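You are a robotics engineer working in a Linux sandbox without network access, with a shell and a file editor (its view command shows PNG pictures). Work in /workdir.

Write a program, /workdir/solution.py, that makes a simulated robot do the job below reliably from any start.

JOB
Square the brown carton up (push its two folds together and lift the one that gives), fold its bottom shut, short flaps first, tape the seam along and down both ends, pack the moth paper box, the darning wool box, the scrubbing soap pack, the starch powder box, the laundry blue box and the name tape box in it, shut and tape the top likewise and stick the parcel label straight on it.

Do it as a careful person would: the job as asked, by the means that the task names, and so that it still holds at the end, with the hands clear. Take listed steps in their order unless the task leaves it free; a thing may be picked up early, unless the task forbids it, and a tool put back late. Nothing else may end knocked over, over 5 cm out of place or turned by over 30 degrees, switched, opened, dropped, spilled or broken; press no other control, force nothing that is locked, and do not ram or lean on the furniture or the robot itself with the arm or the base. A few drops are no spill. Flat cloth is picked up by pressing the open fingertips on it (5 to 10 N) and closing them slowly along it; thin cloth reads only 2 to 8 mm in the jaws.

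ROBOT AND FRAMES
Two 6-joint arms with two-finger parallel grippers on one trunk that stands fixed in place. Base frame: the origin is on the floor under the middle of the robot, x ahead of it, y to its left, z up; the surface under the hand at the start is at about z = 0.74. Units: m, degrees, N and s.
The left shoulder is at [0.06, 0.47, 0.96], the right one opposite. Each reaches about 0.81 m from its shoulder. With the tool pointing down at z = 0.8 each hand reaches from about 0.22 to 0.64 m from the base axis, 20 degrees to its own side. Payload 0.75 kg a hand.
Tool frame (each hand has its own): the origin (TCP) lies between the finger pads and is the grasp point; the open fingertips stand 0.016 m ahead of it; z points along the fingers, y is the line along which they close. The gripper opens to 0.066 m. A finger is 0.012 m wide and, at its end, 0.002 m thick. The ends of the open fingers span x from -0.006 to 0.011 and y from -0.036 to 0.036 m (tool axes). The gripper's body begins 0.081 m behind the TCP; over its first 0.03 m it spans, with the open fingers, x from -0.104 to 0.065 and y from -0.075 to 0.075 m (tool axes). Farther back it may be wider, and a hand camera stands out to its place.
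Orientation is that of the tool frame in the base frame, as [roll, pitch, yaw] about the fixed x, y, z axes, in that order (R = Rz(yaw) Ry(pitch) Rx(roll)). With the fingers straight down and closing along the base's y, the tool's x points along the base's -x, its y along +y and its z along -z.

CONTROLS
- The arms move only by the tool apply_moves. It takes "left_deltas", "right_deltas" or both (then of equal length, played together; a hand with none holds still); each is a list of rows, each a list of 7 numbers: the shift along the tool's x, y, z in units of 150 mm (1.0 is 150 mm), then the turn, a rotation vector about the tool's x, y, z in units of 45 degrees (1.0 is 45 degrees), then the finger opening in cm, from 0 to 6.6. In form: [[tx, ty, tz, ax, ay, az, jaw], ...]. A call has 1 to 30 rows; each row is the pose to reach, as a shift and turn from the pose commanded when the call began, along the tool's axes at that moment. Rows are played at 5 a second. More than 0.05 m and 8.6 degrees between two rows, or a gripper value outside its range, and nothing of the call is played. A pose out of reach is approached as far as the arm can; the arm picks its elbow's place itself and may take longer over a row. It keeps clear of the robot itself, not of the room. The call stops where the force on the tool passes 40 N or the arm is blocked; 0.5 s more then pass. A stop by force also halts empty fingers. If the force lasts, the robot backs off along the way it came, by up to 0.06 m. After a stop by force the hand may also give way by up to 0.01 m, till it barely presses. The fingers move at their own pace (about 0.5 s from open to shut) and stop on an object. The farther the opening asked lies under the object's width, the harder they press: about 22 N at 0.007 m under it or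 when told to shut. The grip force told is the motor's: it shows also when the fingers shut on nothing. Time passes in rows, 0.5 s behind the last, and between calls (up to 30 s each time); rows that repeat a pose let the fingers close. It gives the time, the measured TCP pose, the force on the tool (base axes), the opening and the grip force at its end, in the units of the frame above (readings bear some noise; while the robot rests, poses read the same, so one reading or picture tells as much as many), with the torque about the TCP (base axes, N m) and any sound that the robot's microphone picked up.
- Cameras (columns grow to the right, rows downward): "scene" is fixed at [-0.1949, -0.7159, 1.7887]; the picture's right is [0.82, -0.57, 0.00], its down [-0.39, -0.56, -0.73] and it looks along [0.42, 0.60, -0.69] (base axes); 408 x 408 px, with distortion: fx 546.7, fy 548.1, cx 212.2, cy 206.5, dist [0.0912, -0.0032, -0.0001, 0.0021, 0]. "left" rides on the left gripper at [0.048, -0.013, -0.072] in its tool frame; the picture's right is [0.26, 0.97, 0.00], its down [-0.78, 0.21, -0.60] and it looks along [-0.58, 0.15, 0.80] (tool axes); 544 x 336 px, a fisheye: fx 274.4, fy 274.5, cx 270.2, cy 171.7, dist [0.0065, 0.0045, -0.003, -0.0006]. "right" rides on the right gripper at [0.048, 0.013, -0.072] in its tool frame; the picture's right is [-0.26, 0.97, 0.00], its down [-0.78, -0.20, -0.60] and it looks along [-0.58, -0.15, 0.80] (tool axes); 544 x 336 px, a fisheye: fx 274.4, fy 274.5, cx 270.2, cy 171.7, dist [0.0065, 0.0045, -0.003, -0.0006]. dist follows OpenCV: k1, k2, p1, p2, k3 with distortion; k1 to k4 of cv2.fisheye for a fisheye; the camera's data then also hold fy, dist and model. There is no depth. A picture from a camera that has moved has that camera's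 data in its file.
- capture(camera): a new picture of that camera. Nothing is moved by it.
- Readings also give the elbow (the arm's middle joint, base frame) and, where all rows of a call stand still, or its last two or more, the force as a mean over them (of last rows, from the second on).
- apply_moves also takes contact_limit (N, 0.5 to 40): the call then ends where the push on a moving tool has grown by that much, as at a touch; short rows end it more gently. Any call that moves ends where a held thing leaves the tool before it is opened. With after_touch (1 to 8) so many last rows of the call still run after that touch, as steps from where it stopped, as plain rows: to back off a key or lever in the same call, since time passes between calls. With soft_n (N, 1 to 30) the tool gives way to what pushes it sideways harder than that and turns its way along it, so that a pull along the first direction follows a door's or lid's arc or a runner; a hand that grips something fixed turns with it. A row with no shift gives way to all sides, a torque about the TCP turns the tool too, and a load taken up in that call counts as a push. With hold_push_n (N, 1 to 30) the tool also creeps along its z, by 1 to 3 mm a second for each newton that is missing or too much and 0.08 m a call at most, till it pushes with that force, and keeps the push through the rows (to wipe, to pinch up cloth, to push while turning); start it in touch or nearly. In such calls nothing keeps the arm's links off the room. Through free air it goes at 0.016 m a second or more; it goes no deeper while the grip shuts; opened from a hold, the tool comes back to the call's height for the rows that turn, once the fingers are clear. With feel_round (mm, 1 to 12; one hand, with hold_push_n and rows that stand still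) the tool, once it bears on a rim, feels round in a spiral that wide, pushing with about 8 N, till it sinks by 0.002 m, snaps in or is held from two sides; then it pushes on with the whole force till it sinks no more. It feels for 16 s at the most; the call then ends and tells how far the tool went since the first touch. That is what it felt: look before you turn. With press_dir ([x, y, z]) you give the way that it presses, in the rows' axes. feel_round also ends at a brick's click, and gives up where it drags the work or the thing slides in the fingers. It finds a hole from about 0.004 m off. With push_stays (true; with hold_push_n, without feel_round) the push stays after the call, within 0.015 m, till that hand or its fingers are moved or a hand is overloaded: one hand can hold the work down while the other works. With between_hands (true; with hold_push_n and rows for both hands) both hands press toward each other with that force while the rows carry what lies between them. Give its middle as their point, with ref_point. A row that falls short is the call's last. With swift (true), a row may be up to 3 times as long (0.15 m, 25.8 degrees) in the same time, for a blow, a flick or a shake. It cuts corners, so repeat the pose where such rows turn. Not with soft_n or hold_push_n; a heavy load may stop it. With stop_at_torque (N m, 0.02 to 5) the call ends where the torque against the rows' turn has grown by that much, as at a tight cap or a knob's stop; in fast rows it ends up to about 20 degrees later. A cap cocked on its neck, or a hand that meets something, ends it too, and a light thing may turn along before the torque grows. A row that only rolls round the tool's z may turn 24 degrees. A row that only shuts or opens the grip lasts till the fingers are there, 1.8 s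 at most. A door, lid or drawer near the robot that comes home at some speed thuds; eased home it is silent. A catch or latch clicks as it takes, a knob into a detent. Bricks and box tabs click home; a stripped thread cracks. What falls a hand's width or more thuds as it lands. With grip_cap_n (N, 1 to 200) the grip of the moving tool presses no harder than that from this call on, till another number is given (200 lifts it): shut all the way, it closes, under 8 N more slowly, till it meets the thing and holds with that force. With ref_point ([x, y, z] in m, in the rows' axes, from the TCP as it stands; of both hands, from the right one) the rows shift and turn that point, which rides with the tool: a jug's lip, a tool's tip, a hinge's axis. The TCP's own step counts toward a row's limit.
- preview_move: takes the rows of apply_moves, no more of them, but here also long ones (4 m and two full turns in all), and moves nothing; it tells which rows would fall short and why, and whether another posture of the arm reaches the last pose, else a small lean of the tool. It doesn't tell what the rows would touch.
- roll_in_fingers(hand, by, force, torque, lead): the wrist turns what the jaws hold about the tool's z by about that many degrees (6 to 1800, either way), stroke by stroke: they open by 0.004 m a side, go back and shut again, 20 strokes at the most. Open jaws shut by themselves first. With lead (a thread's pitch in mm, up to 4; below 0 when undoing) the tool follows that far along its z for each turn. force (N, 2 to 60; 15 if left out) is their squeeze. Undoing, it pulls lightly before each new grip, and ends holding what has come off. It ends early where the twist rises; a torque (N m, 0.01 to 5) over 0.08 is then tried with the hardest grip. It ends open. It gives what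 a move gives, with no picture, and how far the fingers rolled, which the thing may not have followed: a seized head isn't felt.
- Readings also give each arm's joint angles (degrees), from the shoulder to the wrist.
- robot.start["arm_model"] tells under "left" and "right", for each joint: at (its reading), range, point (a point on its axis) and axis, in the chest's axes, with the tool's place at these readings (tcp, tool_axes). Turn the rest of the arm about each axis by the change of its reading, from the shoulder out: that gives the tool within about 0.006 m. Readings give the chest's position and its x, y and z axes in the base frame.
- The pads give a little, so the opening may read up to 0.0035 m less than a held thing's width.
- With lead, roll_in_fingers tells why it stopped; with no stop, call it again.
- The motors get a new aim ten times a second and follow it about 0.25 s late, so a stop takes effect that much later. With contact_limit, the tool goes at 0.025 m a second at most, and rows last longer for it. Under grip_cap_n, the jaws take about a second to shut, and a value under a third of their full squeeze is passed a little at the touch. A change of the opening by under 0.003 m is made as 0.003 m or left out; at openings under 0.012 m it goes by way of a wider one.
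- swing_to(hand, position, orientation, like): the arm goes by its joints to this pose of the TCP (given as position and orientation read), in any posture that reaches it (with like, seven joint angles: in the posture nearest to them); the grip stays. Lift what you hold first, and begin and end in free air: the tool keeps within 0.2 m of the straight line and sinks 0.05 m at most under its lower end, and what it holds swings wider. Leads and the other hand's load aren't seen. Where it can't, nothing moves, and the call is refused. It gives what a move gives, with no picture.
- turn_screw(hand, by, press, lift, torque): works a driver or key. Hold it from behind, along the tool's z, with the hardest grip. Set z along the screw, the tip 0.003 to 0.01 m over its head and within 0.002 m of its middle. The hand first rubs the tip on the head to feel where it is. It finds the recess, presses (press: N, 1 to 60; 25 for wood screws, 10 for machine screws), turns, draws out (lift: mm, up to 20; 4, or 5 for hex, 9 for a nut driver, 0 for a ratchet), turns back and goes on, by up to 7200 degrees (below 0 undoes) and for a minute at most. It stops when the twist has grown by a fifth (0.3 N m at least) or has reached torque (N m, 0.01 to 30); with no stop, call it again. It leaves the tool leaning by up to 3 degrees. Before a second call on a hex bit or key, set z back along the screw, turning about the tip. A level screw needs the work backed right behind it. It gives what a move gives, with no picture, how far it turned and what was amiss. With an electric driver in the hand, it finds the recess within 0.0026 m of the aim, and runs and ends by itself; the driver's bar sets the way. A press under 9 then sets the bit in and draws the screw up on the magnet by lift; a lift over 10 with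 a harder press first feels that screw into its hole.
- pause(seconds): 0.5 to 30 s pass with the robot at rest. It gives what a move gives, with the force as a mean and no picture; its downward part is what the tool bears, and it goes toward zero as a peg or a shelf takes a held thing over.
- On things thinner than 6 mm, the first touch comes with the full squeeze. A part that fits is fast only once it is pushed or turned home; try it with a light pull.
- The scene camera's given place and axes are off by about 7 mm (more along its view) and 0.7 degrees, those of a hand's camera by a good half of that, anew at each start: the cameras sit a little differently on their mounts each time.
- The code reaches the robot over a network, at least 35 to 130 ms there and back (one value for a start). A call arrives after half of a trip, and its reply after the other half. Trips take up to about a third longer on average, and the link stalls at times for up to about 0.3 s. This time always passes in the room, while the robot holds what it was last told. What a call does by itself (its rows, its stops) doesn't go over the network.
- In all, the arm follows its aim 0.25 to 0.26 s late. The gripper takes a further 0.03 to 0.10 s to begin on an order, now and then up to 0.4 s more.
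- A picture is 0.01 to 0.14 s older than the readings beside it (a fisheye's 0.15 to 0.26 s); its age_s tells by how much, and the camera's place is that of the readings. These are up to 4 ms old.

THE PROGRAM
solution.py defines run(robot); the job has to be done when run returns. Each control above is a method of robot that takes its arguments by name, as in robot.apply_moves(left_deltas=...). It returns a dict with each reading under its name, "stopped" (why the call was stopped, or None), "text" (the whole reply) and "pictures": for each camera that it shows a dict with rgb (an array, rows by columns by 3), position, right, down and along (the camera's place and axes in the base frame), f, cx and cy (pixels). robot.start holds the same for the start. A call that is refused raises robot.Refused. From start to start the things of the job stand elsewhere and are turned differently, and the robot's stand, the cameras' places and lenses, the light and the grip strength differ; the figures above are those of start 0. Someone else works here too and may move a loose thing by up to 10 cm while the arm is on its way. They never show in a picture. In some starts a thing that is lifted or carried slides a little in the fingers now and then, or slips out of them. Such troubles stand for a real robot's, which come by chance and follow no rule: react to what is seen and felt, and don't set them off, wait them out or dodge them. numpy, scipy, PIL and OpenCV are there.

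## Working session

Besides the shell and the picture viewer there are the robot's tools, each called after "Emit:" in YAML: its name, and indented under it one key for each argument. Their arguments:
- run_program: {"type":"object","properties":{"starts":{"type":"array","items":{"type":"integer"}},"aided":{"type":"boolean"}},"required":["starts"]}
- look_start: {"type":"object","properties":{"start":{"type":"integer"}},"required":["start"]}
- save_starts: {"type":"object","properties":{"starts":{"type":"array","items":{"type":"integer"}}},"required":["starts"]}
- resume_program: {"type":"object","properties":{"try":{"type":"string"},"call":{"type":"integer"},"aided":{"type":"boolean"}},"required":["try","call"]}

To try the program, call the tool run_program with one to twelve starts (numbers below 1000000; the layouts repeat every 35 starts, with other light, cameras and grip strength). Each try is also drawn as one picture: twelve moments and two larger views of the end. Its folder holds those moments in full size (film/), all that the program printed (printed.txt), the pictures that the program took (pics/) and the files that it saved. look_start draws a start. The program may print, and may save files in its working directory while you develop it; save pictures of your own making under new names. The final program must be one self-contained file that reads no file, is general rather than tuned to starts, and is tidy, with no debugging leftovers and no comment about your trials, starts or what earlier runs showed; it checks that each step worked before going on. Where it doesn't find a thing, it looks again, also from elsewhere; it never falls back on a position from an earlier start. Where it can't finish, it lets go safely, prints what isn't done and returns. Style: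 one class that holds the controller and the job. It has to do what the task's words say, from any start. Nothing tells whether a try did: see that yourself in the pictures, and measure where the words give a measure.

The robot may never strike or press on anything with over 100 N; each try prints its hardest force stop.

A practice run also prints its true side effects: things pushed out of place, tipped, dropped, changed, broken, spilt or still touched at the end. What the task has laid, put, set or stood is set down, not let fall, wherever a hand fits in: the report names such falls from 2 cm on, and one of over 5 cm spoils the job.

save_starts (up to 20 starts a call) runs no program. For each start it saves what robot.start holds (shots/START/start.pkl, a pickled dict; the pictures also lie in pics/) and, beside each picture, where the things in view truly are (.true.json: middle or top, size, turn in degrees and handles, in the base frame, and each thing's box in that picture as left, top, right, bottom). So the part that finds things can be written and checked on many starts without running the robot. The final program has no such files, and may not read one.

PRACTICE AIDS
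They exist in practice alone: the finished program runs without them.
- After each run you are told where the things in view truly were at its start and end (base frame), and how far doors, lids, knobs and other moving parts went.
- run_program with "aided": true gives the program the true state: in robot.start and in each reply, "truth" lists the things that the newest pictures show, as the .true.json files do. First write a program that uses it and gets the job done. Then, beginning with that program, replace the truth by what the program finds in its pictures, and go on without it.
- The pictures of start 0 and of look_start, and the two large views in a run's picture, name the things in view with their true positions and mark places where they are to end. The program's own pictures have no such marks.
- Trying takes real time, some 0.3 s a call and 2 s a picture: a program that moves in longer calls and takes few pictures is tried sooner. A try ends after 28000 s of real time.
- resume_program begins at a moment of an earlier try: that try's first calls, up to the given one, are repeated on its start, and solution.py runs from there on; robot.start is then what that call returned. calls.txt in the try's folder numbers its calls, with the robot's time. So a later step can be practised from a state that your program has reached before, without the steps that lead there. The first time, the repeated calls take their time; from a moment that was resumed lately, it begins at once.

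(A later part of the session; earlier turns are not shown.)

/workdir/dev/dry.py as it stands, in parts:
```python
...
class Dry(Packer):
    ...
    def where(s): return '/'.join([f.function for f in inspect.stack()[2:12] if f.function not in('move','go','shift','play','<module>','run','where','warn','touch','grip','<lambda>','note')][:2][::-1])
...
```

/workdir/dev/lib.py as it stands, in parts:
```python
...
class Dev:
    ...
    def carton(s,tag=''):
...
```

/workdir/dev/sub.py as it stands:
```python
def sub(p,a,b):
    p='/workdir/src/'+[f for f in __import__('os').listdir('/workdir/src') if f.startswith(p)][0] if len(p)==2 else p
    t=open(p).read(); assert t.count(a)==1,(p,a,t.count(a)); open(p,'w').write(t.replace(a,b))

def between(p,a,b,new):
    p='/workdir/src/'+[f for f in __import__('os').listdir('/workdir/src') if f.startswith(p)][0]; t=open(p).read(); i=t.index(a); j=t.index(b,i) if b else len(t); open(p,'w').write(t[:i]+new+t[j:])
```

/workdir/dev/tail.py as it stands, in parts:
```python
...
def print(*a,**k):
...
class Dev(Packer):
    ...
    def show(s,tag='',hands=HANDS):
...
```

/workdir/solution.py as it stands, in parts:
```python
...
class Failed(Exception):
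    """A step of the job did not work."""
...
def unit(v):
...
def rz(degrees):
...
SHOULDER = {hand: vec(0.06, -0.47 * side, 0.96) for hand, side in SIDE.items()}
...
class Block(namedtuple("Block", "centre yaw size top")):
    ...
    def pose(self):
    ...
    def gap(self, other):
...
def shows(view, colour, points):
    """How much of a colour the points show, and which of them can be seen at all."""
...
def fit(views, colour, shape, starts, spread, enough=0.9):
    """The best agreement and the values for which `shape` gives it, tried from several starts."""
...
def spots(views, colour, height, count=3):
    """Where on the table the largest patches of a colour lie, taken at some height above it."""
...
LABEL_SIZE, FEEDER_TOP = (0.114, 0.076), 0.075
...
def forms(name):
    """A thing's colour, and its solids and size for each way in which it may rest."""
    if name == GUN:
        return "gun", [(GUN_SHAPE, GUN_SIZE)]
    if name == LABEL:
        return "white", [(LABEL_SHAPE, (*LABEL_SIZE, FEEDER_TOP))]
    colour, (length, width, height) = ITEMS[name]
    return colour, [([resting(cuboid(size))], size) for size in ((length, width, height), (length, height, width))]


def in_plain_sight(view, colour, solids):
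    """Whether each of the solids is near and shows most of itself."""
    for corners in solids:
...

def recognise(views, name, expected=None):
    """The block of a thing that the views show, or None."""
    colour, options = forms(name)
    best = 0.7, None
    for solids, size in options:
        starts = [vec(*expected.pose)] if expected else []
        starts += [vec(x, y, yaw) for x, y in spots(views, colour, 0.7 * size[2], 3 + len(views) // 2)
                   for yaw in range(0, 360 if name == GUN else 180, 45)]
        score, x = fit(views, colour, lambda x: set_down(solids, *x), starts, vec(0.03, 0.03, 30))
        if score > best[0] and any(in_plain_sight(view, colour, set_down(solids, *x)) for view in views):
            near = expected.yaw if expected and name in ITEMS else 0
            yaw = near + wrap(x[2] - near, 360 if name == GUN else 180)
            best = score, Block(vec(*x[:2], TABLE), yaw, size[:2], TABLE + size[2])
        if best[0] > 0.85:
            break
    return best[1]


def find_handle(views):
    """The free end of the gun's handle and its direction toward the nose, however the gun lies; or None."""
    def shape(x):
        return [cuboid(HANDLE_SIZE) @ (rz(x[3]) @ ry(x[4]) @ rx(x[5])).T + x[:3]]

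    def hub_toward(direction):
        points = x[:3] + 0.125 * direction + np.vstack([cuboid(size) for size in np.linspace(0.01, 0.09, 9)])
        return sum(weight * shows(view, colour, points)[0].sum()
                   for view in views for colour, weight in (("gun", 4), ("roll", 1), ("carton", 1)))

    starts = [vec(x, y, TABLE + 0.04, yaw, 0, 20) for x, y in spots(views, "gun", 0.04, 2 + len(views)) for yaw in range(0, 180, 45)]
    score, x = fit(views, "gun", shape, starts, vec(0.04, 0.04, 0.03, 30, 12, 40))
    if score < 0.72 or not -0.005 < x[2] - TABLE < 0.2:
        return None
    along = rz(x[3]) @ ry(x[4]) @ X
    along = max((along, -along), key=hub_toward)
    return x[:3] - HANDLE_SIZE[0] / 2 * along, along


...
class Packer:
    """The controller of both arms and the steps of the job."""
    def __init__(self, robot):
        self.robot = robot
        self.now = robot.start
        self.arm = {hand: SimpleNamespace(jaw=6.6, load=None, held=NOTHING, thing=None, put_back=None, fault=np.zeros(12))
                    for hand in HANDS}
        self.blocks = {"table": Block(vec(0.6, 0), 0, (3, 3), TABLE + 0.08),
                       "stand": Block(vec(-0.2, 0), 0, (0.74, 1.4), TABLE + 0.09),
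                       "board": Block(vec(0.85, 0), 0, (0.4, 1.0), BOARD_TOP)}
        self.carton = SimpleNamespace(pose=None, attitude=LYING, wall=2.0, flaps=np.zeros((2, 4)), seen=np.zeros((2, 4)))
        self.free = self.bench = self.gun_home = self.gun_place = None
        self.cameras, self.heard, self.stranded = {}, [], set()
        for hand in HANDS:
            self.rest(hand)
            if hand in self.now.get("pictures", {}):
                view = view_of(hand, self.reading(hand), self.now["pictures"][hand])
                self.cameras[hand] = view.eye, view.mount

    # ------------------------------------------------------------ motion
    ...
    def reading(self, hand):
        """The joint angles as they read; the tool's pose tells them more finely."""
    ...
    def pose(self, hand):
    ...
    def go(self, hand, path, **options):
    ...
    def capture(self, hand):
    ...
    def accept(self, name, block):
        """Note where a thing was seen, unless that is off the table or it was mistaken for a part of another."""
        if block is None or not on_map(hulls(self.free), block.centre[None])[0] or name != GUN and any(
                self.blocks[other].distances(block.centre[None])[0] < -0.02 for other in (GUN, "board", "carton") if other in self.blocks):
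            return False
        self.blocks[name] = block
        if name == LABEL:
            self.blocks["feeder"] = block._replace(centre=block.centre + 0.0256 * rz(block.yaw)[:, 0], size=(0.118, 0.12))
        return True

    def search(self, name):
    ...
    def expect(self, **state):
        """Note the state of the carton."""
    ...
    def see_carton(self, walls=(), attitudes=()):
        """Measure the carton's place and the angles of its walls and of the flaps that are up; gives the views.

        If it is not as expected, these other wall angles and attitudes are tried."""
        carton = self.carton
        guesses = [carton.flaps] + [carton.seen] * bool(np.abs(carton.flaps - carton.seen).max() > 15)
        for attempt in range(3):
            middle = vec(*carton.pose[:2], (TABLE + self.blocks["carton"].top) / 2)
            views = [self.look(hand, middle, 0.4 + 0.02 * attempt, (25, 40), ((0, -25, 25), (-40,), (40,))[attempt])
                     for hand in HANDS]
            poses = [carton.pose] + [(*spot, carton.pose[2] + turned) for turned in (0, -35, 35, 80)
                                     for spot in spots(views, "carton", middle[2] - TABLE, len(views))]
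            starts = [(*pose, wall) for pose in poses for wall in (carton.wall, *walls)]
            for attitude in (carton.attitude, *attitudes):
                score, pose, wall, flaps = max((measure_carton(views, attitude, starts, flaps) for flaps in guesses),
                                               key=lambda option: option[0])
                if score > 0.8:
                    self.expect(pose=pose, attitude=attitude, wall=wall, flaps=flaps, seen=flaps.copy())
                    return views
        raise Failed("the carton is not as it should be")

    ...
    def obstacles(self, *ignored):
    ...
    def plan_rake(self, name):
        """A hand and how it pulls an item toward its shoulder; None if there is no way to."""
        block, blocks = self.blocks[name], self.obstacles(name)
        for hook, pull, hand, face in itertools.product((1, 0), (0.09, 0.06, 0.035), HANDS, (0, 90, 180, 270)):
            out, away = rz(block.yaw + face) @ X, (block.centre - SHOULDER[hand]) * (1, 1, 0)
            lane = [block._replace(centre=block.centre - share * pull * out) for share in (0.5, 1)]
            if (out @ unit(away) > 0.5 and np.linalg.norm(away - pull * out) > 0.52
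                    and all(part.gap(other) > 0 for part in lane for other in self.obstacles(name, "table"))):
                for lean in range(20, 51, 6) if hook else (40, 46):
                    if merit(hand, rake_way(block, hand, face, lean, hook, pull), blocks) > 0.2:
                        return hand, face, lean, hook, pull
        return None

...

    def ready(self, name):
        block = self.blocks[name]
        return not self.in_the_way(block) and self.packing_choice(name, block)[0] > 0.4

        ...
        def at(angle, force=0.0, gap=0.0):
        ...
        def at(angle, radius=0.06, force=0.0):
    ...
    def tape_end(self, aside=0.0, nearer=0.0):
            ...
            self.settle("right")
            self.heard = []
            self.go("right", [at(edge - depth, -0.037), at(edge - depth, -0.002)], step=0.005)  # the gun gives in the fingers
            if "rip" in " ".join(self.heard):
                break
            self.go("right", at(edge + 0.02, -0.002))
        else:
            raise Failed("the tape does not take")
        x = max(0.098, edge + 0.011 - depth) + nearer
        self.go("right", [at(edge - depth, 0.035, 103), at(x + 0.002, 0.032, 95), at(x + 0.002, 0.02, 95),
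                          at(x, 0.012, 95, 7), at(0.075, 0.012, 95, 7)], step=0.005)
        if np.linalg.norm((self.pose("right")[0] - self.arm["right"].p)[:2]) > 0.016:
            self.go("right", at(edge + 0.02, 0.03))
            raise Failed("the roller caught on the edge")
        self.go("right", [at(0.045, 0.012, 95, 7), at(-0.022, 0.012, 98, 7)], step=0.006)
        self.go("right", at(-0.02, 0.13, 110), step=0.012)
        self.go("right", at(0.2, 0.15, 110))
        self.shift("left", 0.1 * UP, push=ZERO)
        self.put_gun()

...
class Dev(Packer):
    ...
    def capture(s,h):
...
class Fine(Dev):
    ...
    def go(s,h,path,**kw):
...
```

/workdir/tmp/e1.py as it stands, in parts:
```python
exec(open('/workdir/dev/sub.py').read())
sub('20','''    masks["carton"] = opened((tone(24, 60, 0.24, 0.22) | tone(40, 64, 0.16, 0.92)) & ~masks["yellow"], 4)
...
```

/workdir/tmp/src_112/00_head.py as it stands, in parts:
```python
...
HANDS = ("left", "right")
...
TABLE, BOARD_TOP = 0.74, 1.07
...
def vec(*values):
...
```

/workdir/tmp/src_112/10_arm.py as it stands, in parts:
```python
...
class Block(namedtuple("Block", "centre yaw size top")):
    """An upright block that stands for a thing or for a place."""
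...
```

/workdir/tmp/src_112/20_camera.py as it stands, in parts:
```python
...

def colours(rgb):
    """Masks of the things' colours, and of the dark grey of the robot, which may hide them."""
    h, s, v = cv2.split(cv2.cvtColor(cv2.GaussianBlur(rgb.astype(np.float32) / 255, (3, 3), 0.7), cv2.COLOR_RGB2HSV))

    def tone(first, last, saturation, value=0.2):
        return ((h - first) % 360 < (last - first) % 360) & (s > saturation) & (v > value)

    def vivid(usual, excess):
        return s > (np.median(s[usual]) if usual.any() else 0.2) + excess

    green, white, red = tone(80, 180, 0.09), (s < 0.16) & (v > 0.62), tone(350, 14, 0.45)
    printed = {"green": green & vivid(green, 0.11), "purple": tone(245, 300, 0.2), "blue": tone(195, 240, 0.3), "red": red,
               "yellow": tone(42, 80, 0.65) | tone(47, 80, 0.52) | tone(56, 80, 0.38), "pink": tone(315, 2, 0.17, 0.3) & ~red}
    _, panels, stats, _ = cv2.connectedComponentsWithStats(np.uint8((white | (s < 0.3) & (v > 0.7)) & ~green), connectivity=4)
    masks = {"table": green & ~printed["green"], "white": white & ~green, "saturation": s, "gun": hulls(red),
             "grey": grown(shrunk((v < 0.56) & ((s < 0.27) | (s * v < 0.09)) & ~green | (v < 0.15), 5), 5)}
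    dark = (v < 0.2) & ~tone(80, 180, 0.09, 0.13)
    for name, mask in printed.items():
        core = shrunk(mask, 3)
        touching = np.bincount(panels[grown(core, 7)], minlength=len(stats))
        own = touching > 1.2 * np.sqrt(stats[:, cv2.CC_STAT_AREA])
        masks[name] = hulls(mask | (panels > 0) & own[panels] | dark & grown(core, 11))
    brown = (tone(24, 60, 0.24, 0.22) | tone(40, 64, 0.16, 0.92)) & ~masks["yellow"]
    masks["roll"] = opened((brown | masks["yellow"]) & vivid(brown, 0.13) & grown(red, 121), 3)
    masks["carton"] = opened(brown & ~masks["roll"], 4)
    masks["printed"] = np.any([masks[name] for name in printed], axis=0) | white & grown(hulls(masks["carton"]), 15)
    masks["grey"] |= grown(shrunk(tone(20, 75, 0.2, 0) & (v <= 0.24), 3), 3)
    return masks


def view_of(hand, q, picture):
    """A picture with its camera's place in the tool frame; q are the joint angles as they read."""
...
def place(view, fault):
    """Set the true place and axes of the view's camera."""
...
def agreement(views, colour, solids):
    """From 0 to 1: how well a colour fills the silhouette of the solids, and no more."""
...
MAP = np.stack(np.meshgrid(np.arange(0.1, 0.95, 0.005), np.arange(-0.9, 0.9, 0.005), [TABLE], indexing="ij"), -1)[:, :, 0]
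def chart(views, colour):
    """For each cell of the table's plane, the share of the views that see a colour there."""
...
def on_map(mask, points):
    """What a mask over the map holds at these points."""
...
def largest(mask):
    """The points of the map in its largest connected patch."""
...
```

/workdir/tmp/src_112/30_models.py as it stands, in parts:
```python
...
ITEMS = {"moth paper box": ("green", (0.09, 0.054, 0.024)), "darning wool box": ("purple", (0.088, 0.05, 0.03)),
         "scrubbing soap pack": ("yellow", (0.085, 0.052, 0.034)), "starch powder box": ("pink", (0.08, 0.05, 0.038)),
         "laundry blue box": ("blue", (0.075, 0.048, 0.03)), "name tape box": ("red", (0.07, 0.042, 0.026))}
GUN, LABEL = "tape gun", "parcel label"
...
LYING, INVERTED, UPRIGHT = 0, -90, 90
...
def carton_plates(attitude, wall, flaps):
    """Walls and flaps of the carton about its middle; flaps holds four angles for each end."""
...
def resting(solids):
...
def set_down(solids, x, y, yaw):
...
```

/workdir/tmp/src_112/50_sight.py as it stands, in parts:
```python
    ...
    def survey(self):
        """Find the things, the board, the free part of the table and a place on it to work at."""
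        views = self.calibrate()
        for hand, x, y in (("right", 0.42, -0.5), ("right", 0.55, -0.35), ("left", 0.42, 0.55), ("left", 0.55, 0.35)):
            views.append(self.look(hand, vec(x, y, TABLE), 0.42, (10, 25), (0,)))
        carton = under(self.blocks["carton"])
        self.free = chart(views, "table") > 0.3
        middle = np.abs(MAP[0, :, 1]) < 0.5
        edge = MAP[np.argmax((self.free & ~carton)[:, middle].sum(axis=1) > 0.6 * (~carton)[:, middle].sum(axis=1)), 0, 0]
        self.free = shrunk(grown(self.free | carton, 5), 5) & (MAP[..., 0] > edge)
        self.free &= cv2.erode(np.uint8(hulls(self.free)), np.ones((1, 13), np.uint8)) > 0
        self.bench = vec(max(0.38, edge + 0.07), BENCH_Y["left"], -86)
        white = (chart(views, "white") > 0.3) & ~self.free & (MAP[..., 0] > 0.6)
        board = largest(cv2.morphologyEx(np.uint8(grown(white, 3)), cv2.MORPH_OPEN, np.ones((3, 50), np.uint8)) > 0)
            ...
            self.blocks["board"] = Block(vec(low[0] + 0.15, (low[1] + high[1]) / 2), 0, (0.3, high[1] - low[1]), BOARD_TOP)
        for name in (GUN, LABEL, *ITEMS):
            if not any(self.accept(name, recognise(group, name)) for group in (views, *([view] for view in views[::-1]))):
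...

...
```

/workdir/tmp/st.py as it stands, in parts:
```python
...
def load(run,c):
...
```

View /workdir/tmp/m.png

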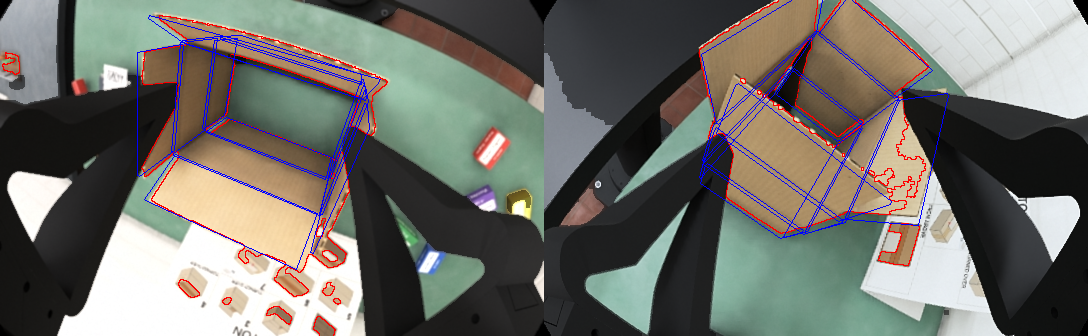

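```bash
cd /workdir; python3 - <<'E'
exec(open('dev/sub.py').read())
sub('20','''def colours(rgb):
    """Masks of the things' colours, and of the dark grey of the robot, which may hide them."""
    h, s, v = cv2.split(cv2.cvtColor(cv2.GaussianBlur(rgb.astype(np.float32) / 255, (3, 3), 0.7), cv2.COLOR_RGB2HSV))
''','''def balanced(rgb):
    """A picture in shares of full scale, without the strong colour cast that the green table may show."""
    rgb = cv2.GaussianBlur(rgb.astype(np.float32) / 255, (3, 3), 0.7)
    h, s, v = cv2.split(cv2.cvtColor(rgb, cv2.COLOR_RGB2HSV))
    table = rgb[(h > 65) & (h < 185) & (s > 0.1) & (s < 0.4) & (v > 0.25)]
    if len(table) < 0.04 * h.size:
        return rgb
    tint = np.median(table / table[:, 1:2], axis=0)
    return np.float32(np.minimum(1, rgb * np.clip(tint, (0.795, 1, 0.79), (0.845, 1, 0.825)) / tint))


def colours(rgb):
    """Masks of the things' colours, and of the dark grey of the robot, which may hide them."""
    h, s, v = cv2.split(cv2.cvtColor(balanced(rgb), cv2.COLOR_RGB2HSV))
''')
between('50','''        white = (chart(views, "white")''','''        for name in (GUN, LABEL, *ITEMS):''','''        notch = np.uint8(~self.free & (np.abs(MAP[..., 0] - 0.74) < 0.14) & (np.abs(MAP[..., 1]) < 0.55))
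        board = largest(cv2.morphologyEx(notch, cv2.MORPH_OPEN, np.ones((9, 41), np.uint8)) > 0)
        if len(board):
            low, high = board.min(axis=0), board[board[:, 0] < board[:, 0].min() + 0.07].max(axis=0)
            low[1] = board[board[:, 0] < high[0], 1].min()
            self.blocks["board"] = Block(vec(low[0] + 0.15, (low[1] + high[1]) / 2), 0, (0.3, high[1] - low[1]), BOARD_TOP)
''')
E
grep -n -A8 'notch = ' src/50_sight.py | cut -c1-100; cat > tmp/sv2.py <<'E'
import sys,glob,os,pickle
exec(''.join(open(f).read() for f in sorted(glob.glob('/workdir/src/*.py'))))
def f3(v,n=3): return '['+' '.join(f'{x:.{n}f}' for x in v)+']'
def conv(x):
    if type(x) is tuple and x and isinstance(x[0],str) and x[0][0]=='@': return globals()[x[0][1:]](*x[1:])
    if type(x) is dict: return {k:conv(v) for k,v in x.items()}
    return x
def view(f,fault):
    k=pickle.load(open(f[:-4]+'.pkl','rb')); pic=dict(k['pic'],rgb=cv2.imread(f)[:,:,::-1].copy())
    v=place(view_of(k['hand'],k['q'],pic),k['fault'] if fault is None else fault[k['hand']]); v.truth=k['truth']; v.fault=k['fault']; return v
class Rep(Packer):
    def __init__(s,run):
        c=min(glob.glob(run+'/c*.state'),key=lambda f:int(f.split('/c')[-1][:-6])); n=int(c.split('/c')[-1][:-6]); st=conv(pickle.load(open(c,'rb')))
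        s.old=st['blocks']; s.carton=st['carton']; s.T=st['T']; s.sought=[]
        s.blocks={"table": Block(vec(0.6, 0), 0, (3, 3), TABLE + 0.08),"board": Block(vec(0.85, 0), 0, (0.4, 1.0), BOARD_TOP),'carton':s.old['carton']}
        s.V=[view(f,{h:st['arm'][h].fault for h in HANDS}) for f in sorted(glob.glob(run+'/v*.png')) if int(f[-9:-5])<=n]
    def calibrate(s): return [v for v in s.V if not v.fault.any()]
    def look(s,*a): v=[v for v in s.V if v.fault.any()][0]; s.V=[x for x in s.V if x is not v]; return v
    def seek(s,name): s.sought.append(name[:4]); s.blocks[name]=s.old[name]
def runs():
    seen={}
    for run in sorted(glob.glob('runs/*_start*')):
        if len(glob.glob(run+'/v00[0-5]*.png'))>=20 and glob.glob(run+'/c*.state') and int(run[5:8])>=90: seen[run.split('start')[1]]=run
    return list(seen.values())
if __name__=='__main__':
  for run in runs()[int(sys.argv[1])::2]:
    d=Rep(run); d.survey(); o=[]
    for n in (GUN,LABEL,*ITEMS):
        t=d.T.get('red '+n if n==GUN else n)
        if t: e=np.linalg.norm(d.blocks[n].centre[:2]-t['centre'][:2])*1000; o.append('%.0f'%e)
    b,ob=d.blocks['board'],d.old['board']; B=lambda b:'%.3f %.2f %.2f'%(b.centre[0]-.15,b.centre[1]-b.size[1]/2,b.centre[1]+b.size[1]/2)
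    flat=set_down(resting(carton_plates(LYING,2,np.zeros((2,4)))),*d.carton.pose)
    print(run[5:].ljust(12),'board',B(b),'old',B(ob),'free %d'%d.free.sum(),'lab-free',on_map(d.free,d.blocks[LABEL].centre[None])[0],'agr %.3f'%np.mean([agreement([v],'carton',flat) for v in d.calibrate()]),*o,*d.sought,flush=True)
E
export OMP_NUM_THREADS=1; (timeout 500 python3 tmp/sv2.py 0 > tmp/s0.txt 2>&1 & timeout 500 python3 tmp/sv2.py 1 > tmp/s1.txt 2>&1; wait); cat tmp/s0.txt tmp/s1.txt
```

```text
87:        notch = np.uint8(~self.free & (np.abs(MAP[..., 0] - 0.74) < 0.14) & (np.abs(MAP[..., 1]) 
88-        board = largest(cv2.morphologyEx(notch, cv2.MORPH_OPEN, np.ones((9, 41), np.uint8)) > 0)
89-        if len(board):
90-            low, high = board.min(axis=0), board[board[:, 0] < board[:, 0].min() + 0.07].max(axis
91-            low[1] = board[board[:, 0] < high[0], 1].min()
92-            self.blocks["board"] = Block(vec(low[0] + 0.15, (low[1] + high[1]) / 2), 0, (0.3, hig
93-        for name in (GUN, LABEL, *ITEMS):
94-            if not any(self.accept(name, recognise(group, name)) for group in (views, *([view] fo
95-                self.seek(name)
099_start0   board 0.700 -0.10 0.33 old 0.770 -0.10 0.34 free 36824 lab-free True agr 0.988 10 17 8 9 9 8 8 9
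099_start1   board 0.710 -0.22 0.23 old 0.810 -0.16 0.26 free 31987 lab-free False agr 0.988 10 7 4 2 4 1 3 2
099_start16  board 0.660 -0.23 0.23 old 0.745 -0.23 0.25 free 33023 lab-free False agr 0.983 8 5 15 14 14 15 14 11
099_start28  board 0.725 -0.12 0.31 old 0.595 0.71 0.90 free 33416 lab-free False agr 0.988 6 7 10 9 9 9 9 9
099_start5   board 0.745 -0.22 0.21 old 0.740 -0.21 0.22 free 34273 lab-free False agr 0.990 4 6 7 7 7 6 6 6
103_start36  board 0.710 -0.22 0.23 old 0.815 -0.24 0.26 free 33154 lab-free False agr 0.987 4 4 4 4 5 3 4 3
110_start44  board 0.660 -0.29 0.15 old 0.660 -0.27 0.16 free 34438 lab-free False agr 0.989 2 8 8 8 7 8 9 7
103_start57  board 0.705 -0.13 0.29 old 0.775 0.02 0.30 free 32713 lab-free False agr 0.982 3 5 4 3 4 2 4 4
110_start54  board 0.705 -0.06 0.36 old 0.595 0.77 0.90 free 36312 lab-free False agr 0.988 5 6 10 9 9 9 11 11
110_start64  board 0.795 -0.12 0.32 old 0.595 0.75 0.90 free 30534 lab-free False agr 0.982 2 4 7 7 7 6 6 7
110_start69  board 0.705 -0.34 0.11 old 0.800 -0.37 0.14 free 32751 lab-free False agr 0.981 5 10 9 8 10 11 7 8
```

```bash
cd /workdir; for r in runs/112_start*; do echo -n "$(ls $r/v00[0-5]*.png | wc -l) "; done; echo; sed -i 's/>=20 and/>=18 and/' tmp/sv2.py; export OMP_NUM_THREADS=1; cat tmp/s0.txt tmp/s1.txt | wc -l; grep -n "board" dev/dry.py | cut -c1-250
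```

```text
25 23 24 22 22 22 22 22 22 22 22 22 
11
17:        bx=max(0.7,*(T[k]['centre'][0]+.06 for k in ITEMS if abs(T[k]['centre'][1]-c[1])<.25),0); s.blocks['board']=Block(vec(bx+.15,c[1]),0,(.3,.42),BOARD_TOP)
```

```bash
cd /workdir; python3 - <<'E'
exec(open('dev/sub.py').read())
between('50','''        if len(board):
            low, high''','''        for name in (GUN, LABEL, *ITEMS):''','''        if len(board):
            foot = board[board[:, 0] < board[:, 0].min() + 0.07]
            low, high = foot.min(axis=0), foot.max(axis=0)
            self.blocks["board"] = Block(vec(low[0] + 0.15, (low[1] + high[1]) / 2), 0, (0.3, high[1] - low[1]), BOARD_TOP)
''')
sub('50','''        self.blocks[name] = block
        if name == LABEL:
            self.blocks["feeder"] = block._replace(centre=block.centre + 0.0256 * rz(block.yaw)[:, 0], size=(0.118, 0.12))
        return True
''','''        if name == LABEL:
            feeder = block._replace(centre=block.centre + 0.0256 * rz(block.yaw)[:, 0], size=(0.118, 0.12))
            if feeder.gap(self.blocks["board"]) < 0.01:
                return False
            self.blocks["feeder"] = feeder
        self.blocks[name] = block
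        return True
''')
sub('50','''                    self.expect(pose=pose, attitude=attitude''','''                    doubtful = (flaps < np.minimum(0, carton.flaps)) & (flaps > carton.flaps - 25)  # outward leans measure poorly
                    flaps = np.where(doubtful, (flaps + carton.flaps) / 2, flaps)
                    self.expect(pose=pose, attitude=attitude''')
sub('40','''            if hand in self.now.get("pictures", {}):
                view = view_of(hand, self.reading(hand), self.now["pictures"][hand])
                self.cameras[hand] = view.eye, view.mount
''','''            view = self.capture(hand)
            self.cameras[hand] = view.eye, view.mount
''')
between('60','''        """A hand and how it pulls an item toward its shoulder''','''                for lean in range(20, 51, 6) if hook''','''        """A hand and how it pulls an item toward its shoulder, or else to where it can be gripped; None if there is no way to."""
        block, blocks = self.blocks[name], self.obstacles(name)
        gaps = [(other, min(0.022, block.gap(other) - 0.002)) for other in self.obstacles(name, "table")]
        for nearer, hook, pull, hand, face in itertools.product((True, False), (1, 0), (0.09, 0.06, 0.035), HANDS, (0, 90, 180, 270)):
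            out, away = rz(block.yaw + face) @ X, (block.centre - SHOULDER[hand]) * (1, 1, 0)
            lane = [block._replace(centre=block.centre - share * pull * out) for share in (0.5, 1)]
            if all(part.gap(other) > gap for part in lane for other, gap in gaps) and (
                    out @ unit(away) > 0.5 and np.linalg.norm(away - pull * out) > 0.52 if nearer else self.ready(name, lane[1])):
''')
sub('60','''    def ready(self, name):
        block = self.blocks[name]
''','''    def ready(self, name, block=None):
        """Whether an item can stay where it is, or at another place, till it is packed."""
        block = block or self.blocks[name]
''')
sub('30','''    starts = [vec(x, y, TABLE + 0.04, yaw, 0, 20) for x, y in spots(views, "gun", 0.04, 2 + len(views)) for yaw in range(0, 180, 45)]
    score, x = fit(views, "gun", shape, starts, vec(0.04, 0.04, 0.03, 30, 12, 40))
''','''    def fitted(height, spread):
        starts = [vec(x, y, TABLE + height, yaw, 0, 20)
                  for x, y in spots(views, "gun", height, 2 + len(views)) for yaw in range(0, 180, 45)]
        return fit(views, "gun", shape, starts, vec(0.04, 0.04, spread, 30, 12, 40))

    lying, propped = fitted(0.023, 0.0003), fitted(0.04, 0.03)
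    score, x = lying if lying[0] > max(0.72, propped[0] - 0.1) else propped
''')
between('64','''        x = max(0.098, edge + 0.011 - depth) + nearer''','''        self.go("right", [at(0.045, 0.012, 95, 7)''','''        for x in max(0.098, edge + 0.011 - depth) + nearer - vec(0, 0.008, 0.016):
            self.go("right", [at(edge - depth, 0.035, 103), at(x + 0.002, 0.032, 95), at(x + 0.002, 0.02, 95),
                              at(x, 0.012, 95, 7), at(0.075, 0.012, 95, 7)], step=0.005)
            if np.linalg.norm((self.pose("right")[0] - self.arm["right"].p)[:2]) < 0.016:
                break
            self.go("right", at(edge - depth, 0.018, 98), step=0.008)
        else:
            self.go("right", at(edge + 0.02, 0.03))
            raise Failed("the roller caught on the edge")
''')
E
cat src/*.py > solution.py; python3 -c "import solution"; export OMP_NUM_THREADS=1
cat > tmp/chk.py <<'E'
exec(open('/workdir/tmp/sv2.py').read().split("if __name__")[0])
import time
what=sys.argv[1]
if what=='a':
    V=[view(f'runs/112_start71/v0{n}r.png',None) for n in (256,258,260)]; h=find_handle(V); print('71',f3(h[0]+.064*h[1]),'true .277 -.49 .761',flush=True)
    for ns,t in (((272,274,276),'.468 -.329 .826'),((296,298,300),'.377 -.213 .761')):
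        V=[view(f'runs/112_start70/v0{n}r.png',None) for n in ns if os.path.exists(f'runs/112_start70/v0{n}r.png')]; h=find_handle(V); print('70',len(V),h and f3(h[0]+.064*h[1]),'true',t,flush=True)
    d=Packer.__new__(Packer); d.__dict__.update(conv(pickle.load(open('runs/112_start83/c447.state','rb')))); d.blocks['board']=Block(vec(.805,-.03),0,(.3,.42),BOARD_TOP)
    for n in ('moth paper box','name tape box'): t=time.time(); print(n,d.plan_rake(n),'%.1fs'%(time.time()-t),flush=True)
run='runs/112_start'+('70' if what=='a' else '102')
d=Rep(run); ok=d.accept
def acc(name,block):
    r=ok(name,block)
    if name==LABEL and block: print('label',f3(block.centre),r,flush=True)
    if name==LABEL and r or name in ITEMS: raise StopIteration
    return r
d.accept=acc
try: d.survey()
except (StopIteration,RuntimeError): pass
print(run,d.blocks['board'],d.free.sum(),d.sought,flush=True)
cv2.imwrite(f'tmp/{what}.png',np.uint8(d.free)[::-1,::-1]*120)
E
(timeout 100 python3 tmp/chk.py a > tmp/s0.txt 2>&1 & timeout 100 python3 tmp/chk.py b > tmp/s1.txt 2>&1; wait); cat tmp/s0.txt tmp/s1.txt
```

```text
71 [0.283 -0.492 0.763] true .277 -.49 .761
70 3 [0.482 -0.329 0.817] true .468 -.329 .826
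70 3 [0.389 -0.214 0.763] true .377 -.213 .761
moth paper box ('left', 180, 20, 1, 0.09) 0.1s
name tape box None 0.1s
label [0.656 0.078 0.740] False
label [0.580 0.136 0.740] True
runs/112_start70 Block(centre=array([0.845 , 0.1025]), yaw=0, size=(0.3, np.float64(0.4450000000000003)), top=1.07) 33944 ['tape']
label [0.462 -0.371 0.740] True
runs/112_start102 Block(centre=array([0.875 , 0.0425]), yaw=0, size=(0.3, np.float64(0.4550000000000004)), top=1.07) 30123 []
```

```bash
cd /workdir; python3 - <<'E'
exec(open('dev/sub.py').read())
sub('30','''def recognise(views, name, expected=None):''','''def on_feeder(view, pose):
    """Whether the feeder's dark top shows beside what seems to be the label."""
    beside = set_down([vec(*itertools.product((-0.02, 0, 0.02), (-0.049, 0.049), (FEEDER_TOP,)))], *pose)[0]
    return sum(shows(view, colour, beside)[0].mean() for colour in ("white", "carton", "table")) < 0.25


def recognise(views, name, expected=None):''')
sub('30','''        if score > best[0] and any(in_plain_sight(view, colour, set_down(solids, *x)) for view in views):''','''        if score > best[0] and any(in_plain_sight(view, colour, set_down(solids, *x)) and (name != LABEL or on_feeder(view, x))
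                                   for view in views):''')
E
cat src/*.py > solution.py; export OMP_NUM_THREADS=1
cat > tmp/chk2.py <<'E'
exec(open('/workdir/tmp/sv2.py').read().split("if __name__")[0])
for s in (73,76,77,87,94,97,99,104):
    log=open(f'runs/112_start{s}/log.txt').read(); n=int(re.findall(r'see (\d+) parcel l ok',log)[-1])
    v=view(f'runs/112_start{s}/v{n:04d}r.png',None); b=recognise([v],LABEL); print(s,b and f3(b.pose),flush=True)
E
(timeout 60 python3 tmp/chk.py a 2>&1 | tail -4 > tmp/s0.txt & (timeout 30 python3 tmp/chk2.py; timeout 40 python3 dev/dry.py "$(cat dev/steps.txt)" 13) > tmp/s1.txt 2>&1; wait); cat tmp/s0.txt tmp/s1.txt | cut -c1-260
```

```text
70 3 [0.389 -0.214 0.763] true .377 -.213 .761
moth paper box ('left', 180, 20, 1, 0.09) 0.1s
name tape box None 0.1s
runs/112_start70 Block(centre=array([0.845 , 0.1025]), yaw=0, size=(0.3, np.float64(0.4450000000000003)), top=1.07) 33944 ['tape', 'parc']
73 [0.506 -0.358 0.365]
76 [0.478 -0.434 -11.892]
77 [0.453 -0.552 22.541]
87 [0.557 -0.507 -0.116]
94 [0.453 -0.357 -0.239]
97 [0.570 -0.473 19.006]
99 [0.652 -0.413 -26.608]
104 [0.501 -0.558 -0.189]
Traceback (most recent call last):
  File "/workdir/dev/dry.py", line 80, in <module>
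    d=Dry(n); t=time.time(); d.travel(ASIDE,ASIDE); d.w={}
  File "/workdir/dev/dry.py", line 9, in __init__
    Packer.__init__(s,Rb); T=things(n); s.w={}; s.rows=0; s.ev=[]; s.wd=0.066
    ~~~~~~~~~~~~~~~^^^^^^
  File "<string>", line 825, in __init__
AttributeError: 'types.SimpleNamespace' object has no attribute 'eye'
```

```bash
cd /workdir; python3 - <<'E'
exec(open('dev/sub.py').read())
sub('40','''            view = self.capture(hand)
            self.cameras''','''            view = view_of(hand, self.reading(hand), self.now["pictures"][hand])
            self.cameras''')
E
cat src/*.py > solution.py; export OMP_NUM_THREADS=1; (timeout 50 python3 dev/dry.py "$(cat dev/steps.txt)" 13 > tmp/s0.txt 2>&1 & timeout 50 python3 dev/dry.py "$(cat dev/steps.txt)" 34 > tmp/s1.txt 2>&1; wait); cut -c1-230 tmp/s0.txt tmp/s1.txt; python3 -m pyflakes solution.py 2>&1 | head; grep -n -i -E "truth|open\(|debug|start ?[0-9]" solution.py; rm -rf tmp/src_113; cp -r src tmp/src_113
```

```text
13 20s G0.60,-0.45,-60(e0.18) tapR scrL namL RAKE-mot-l-l26-h1-90 HOME tapR tapR motL darL scrL staL lauL namL tapR tapR L15/20/1 fold_long_flaps/bend:l-other=-2 fold_long_flaps/bend:r-other=-6 lay_label/take_label:r-feeder=-33
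34 21s G0.39,-0.66,-45(e0.01) tapR lauL NOTREADY-nam NOTREADY-nam HOME tapR tapR RAKE-nam-r-l40-h0-60 RAKE-nam-r-l26-h1-60 namR motL darL scrL staL lauL namR tapR tapR L0/20/1 fold_long_flaps/bend:l-other=-2 fold_long_flaps/bend:r
python3.13: No module named pyflakes
```

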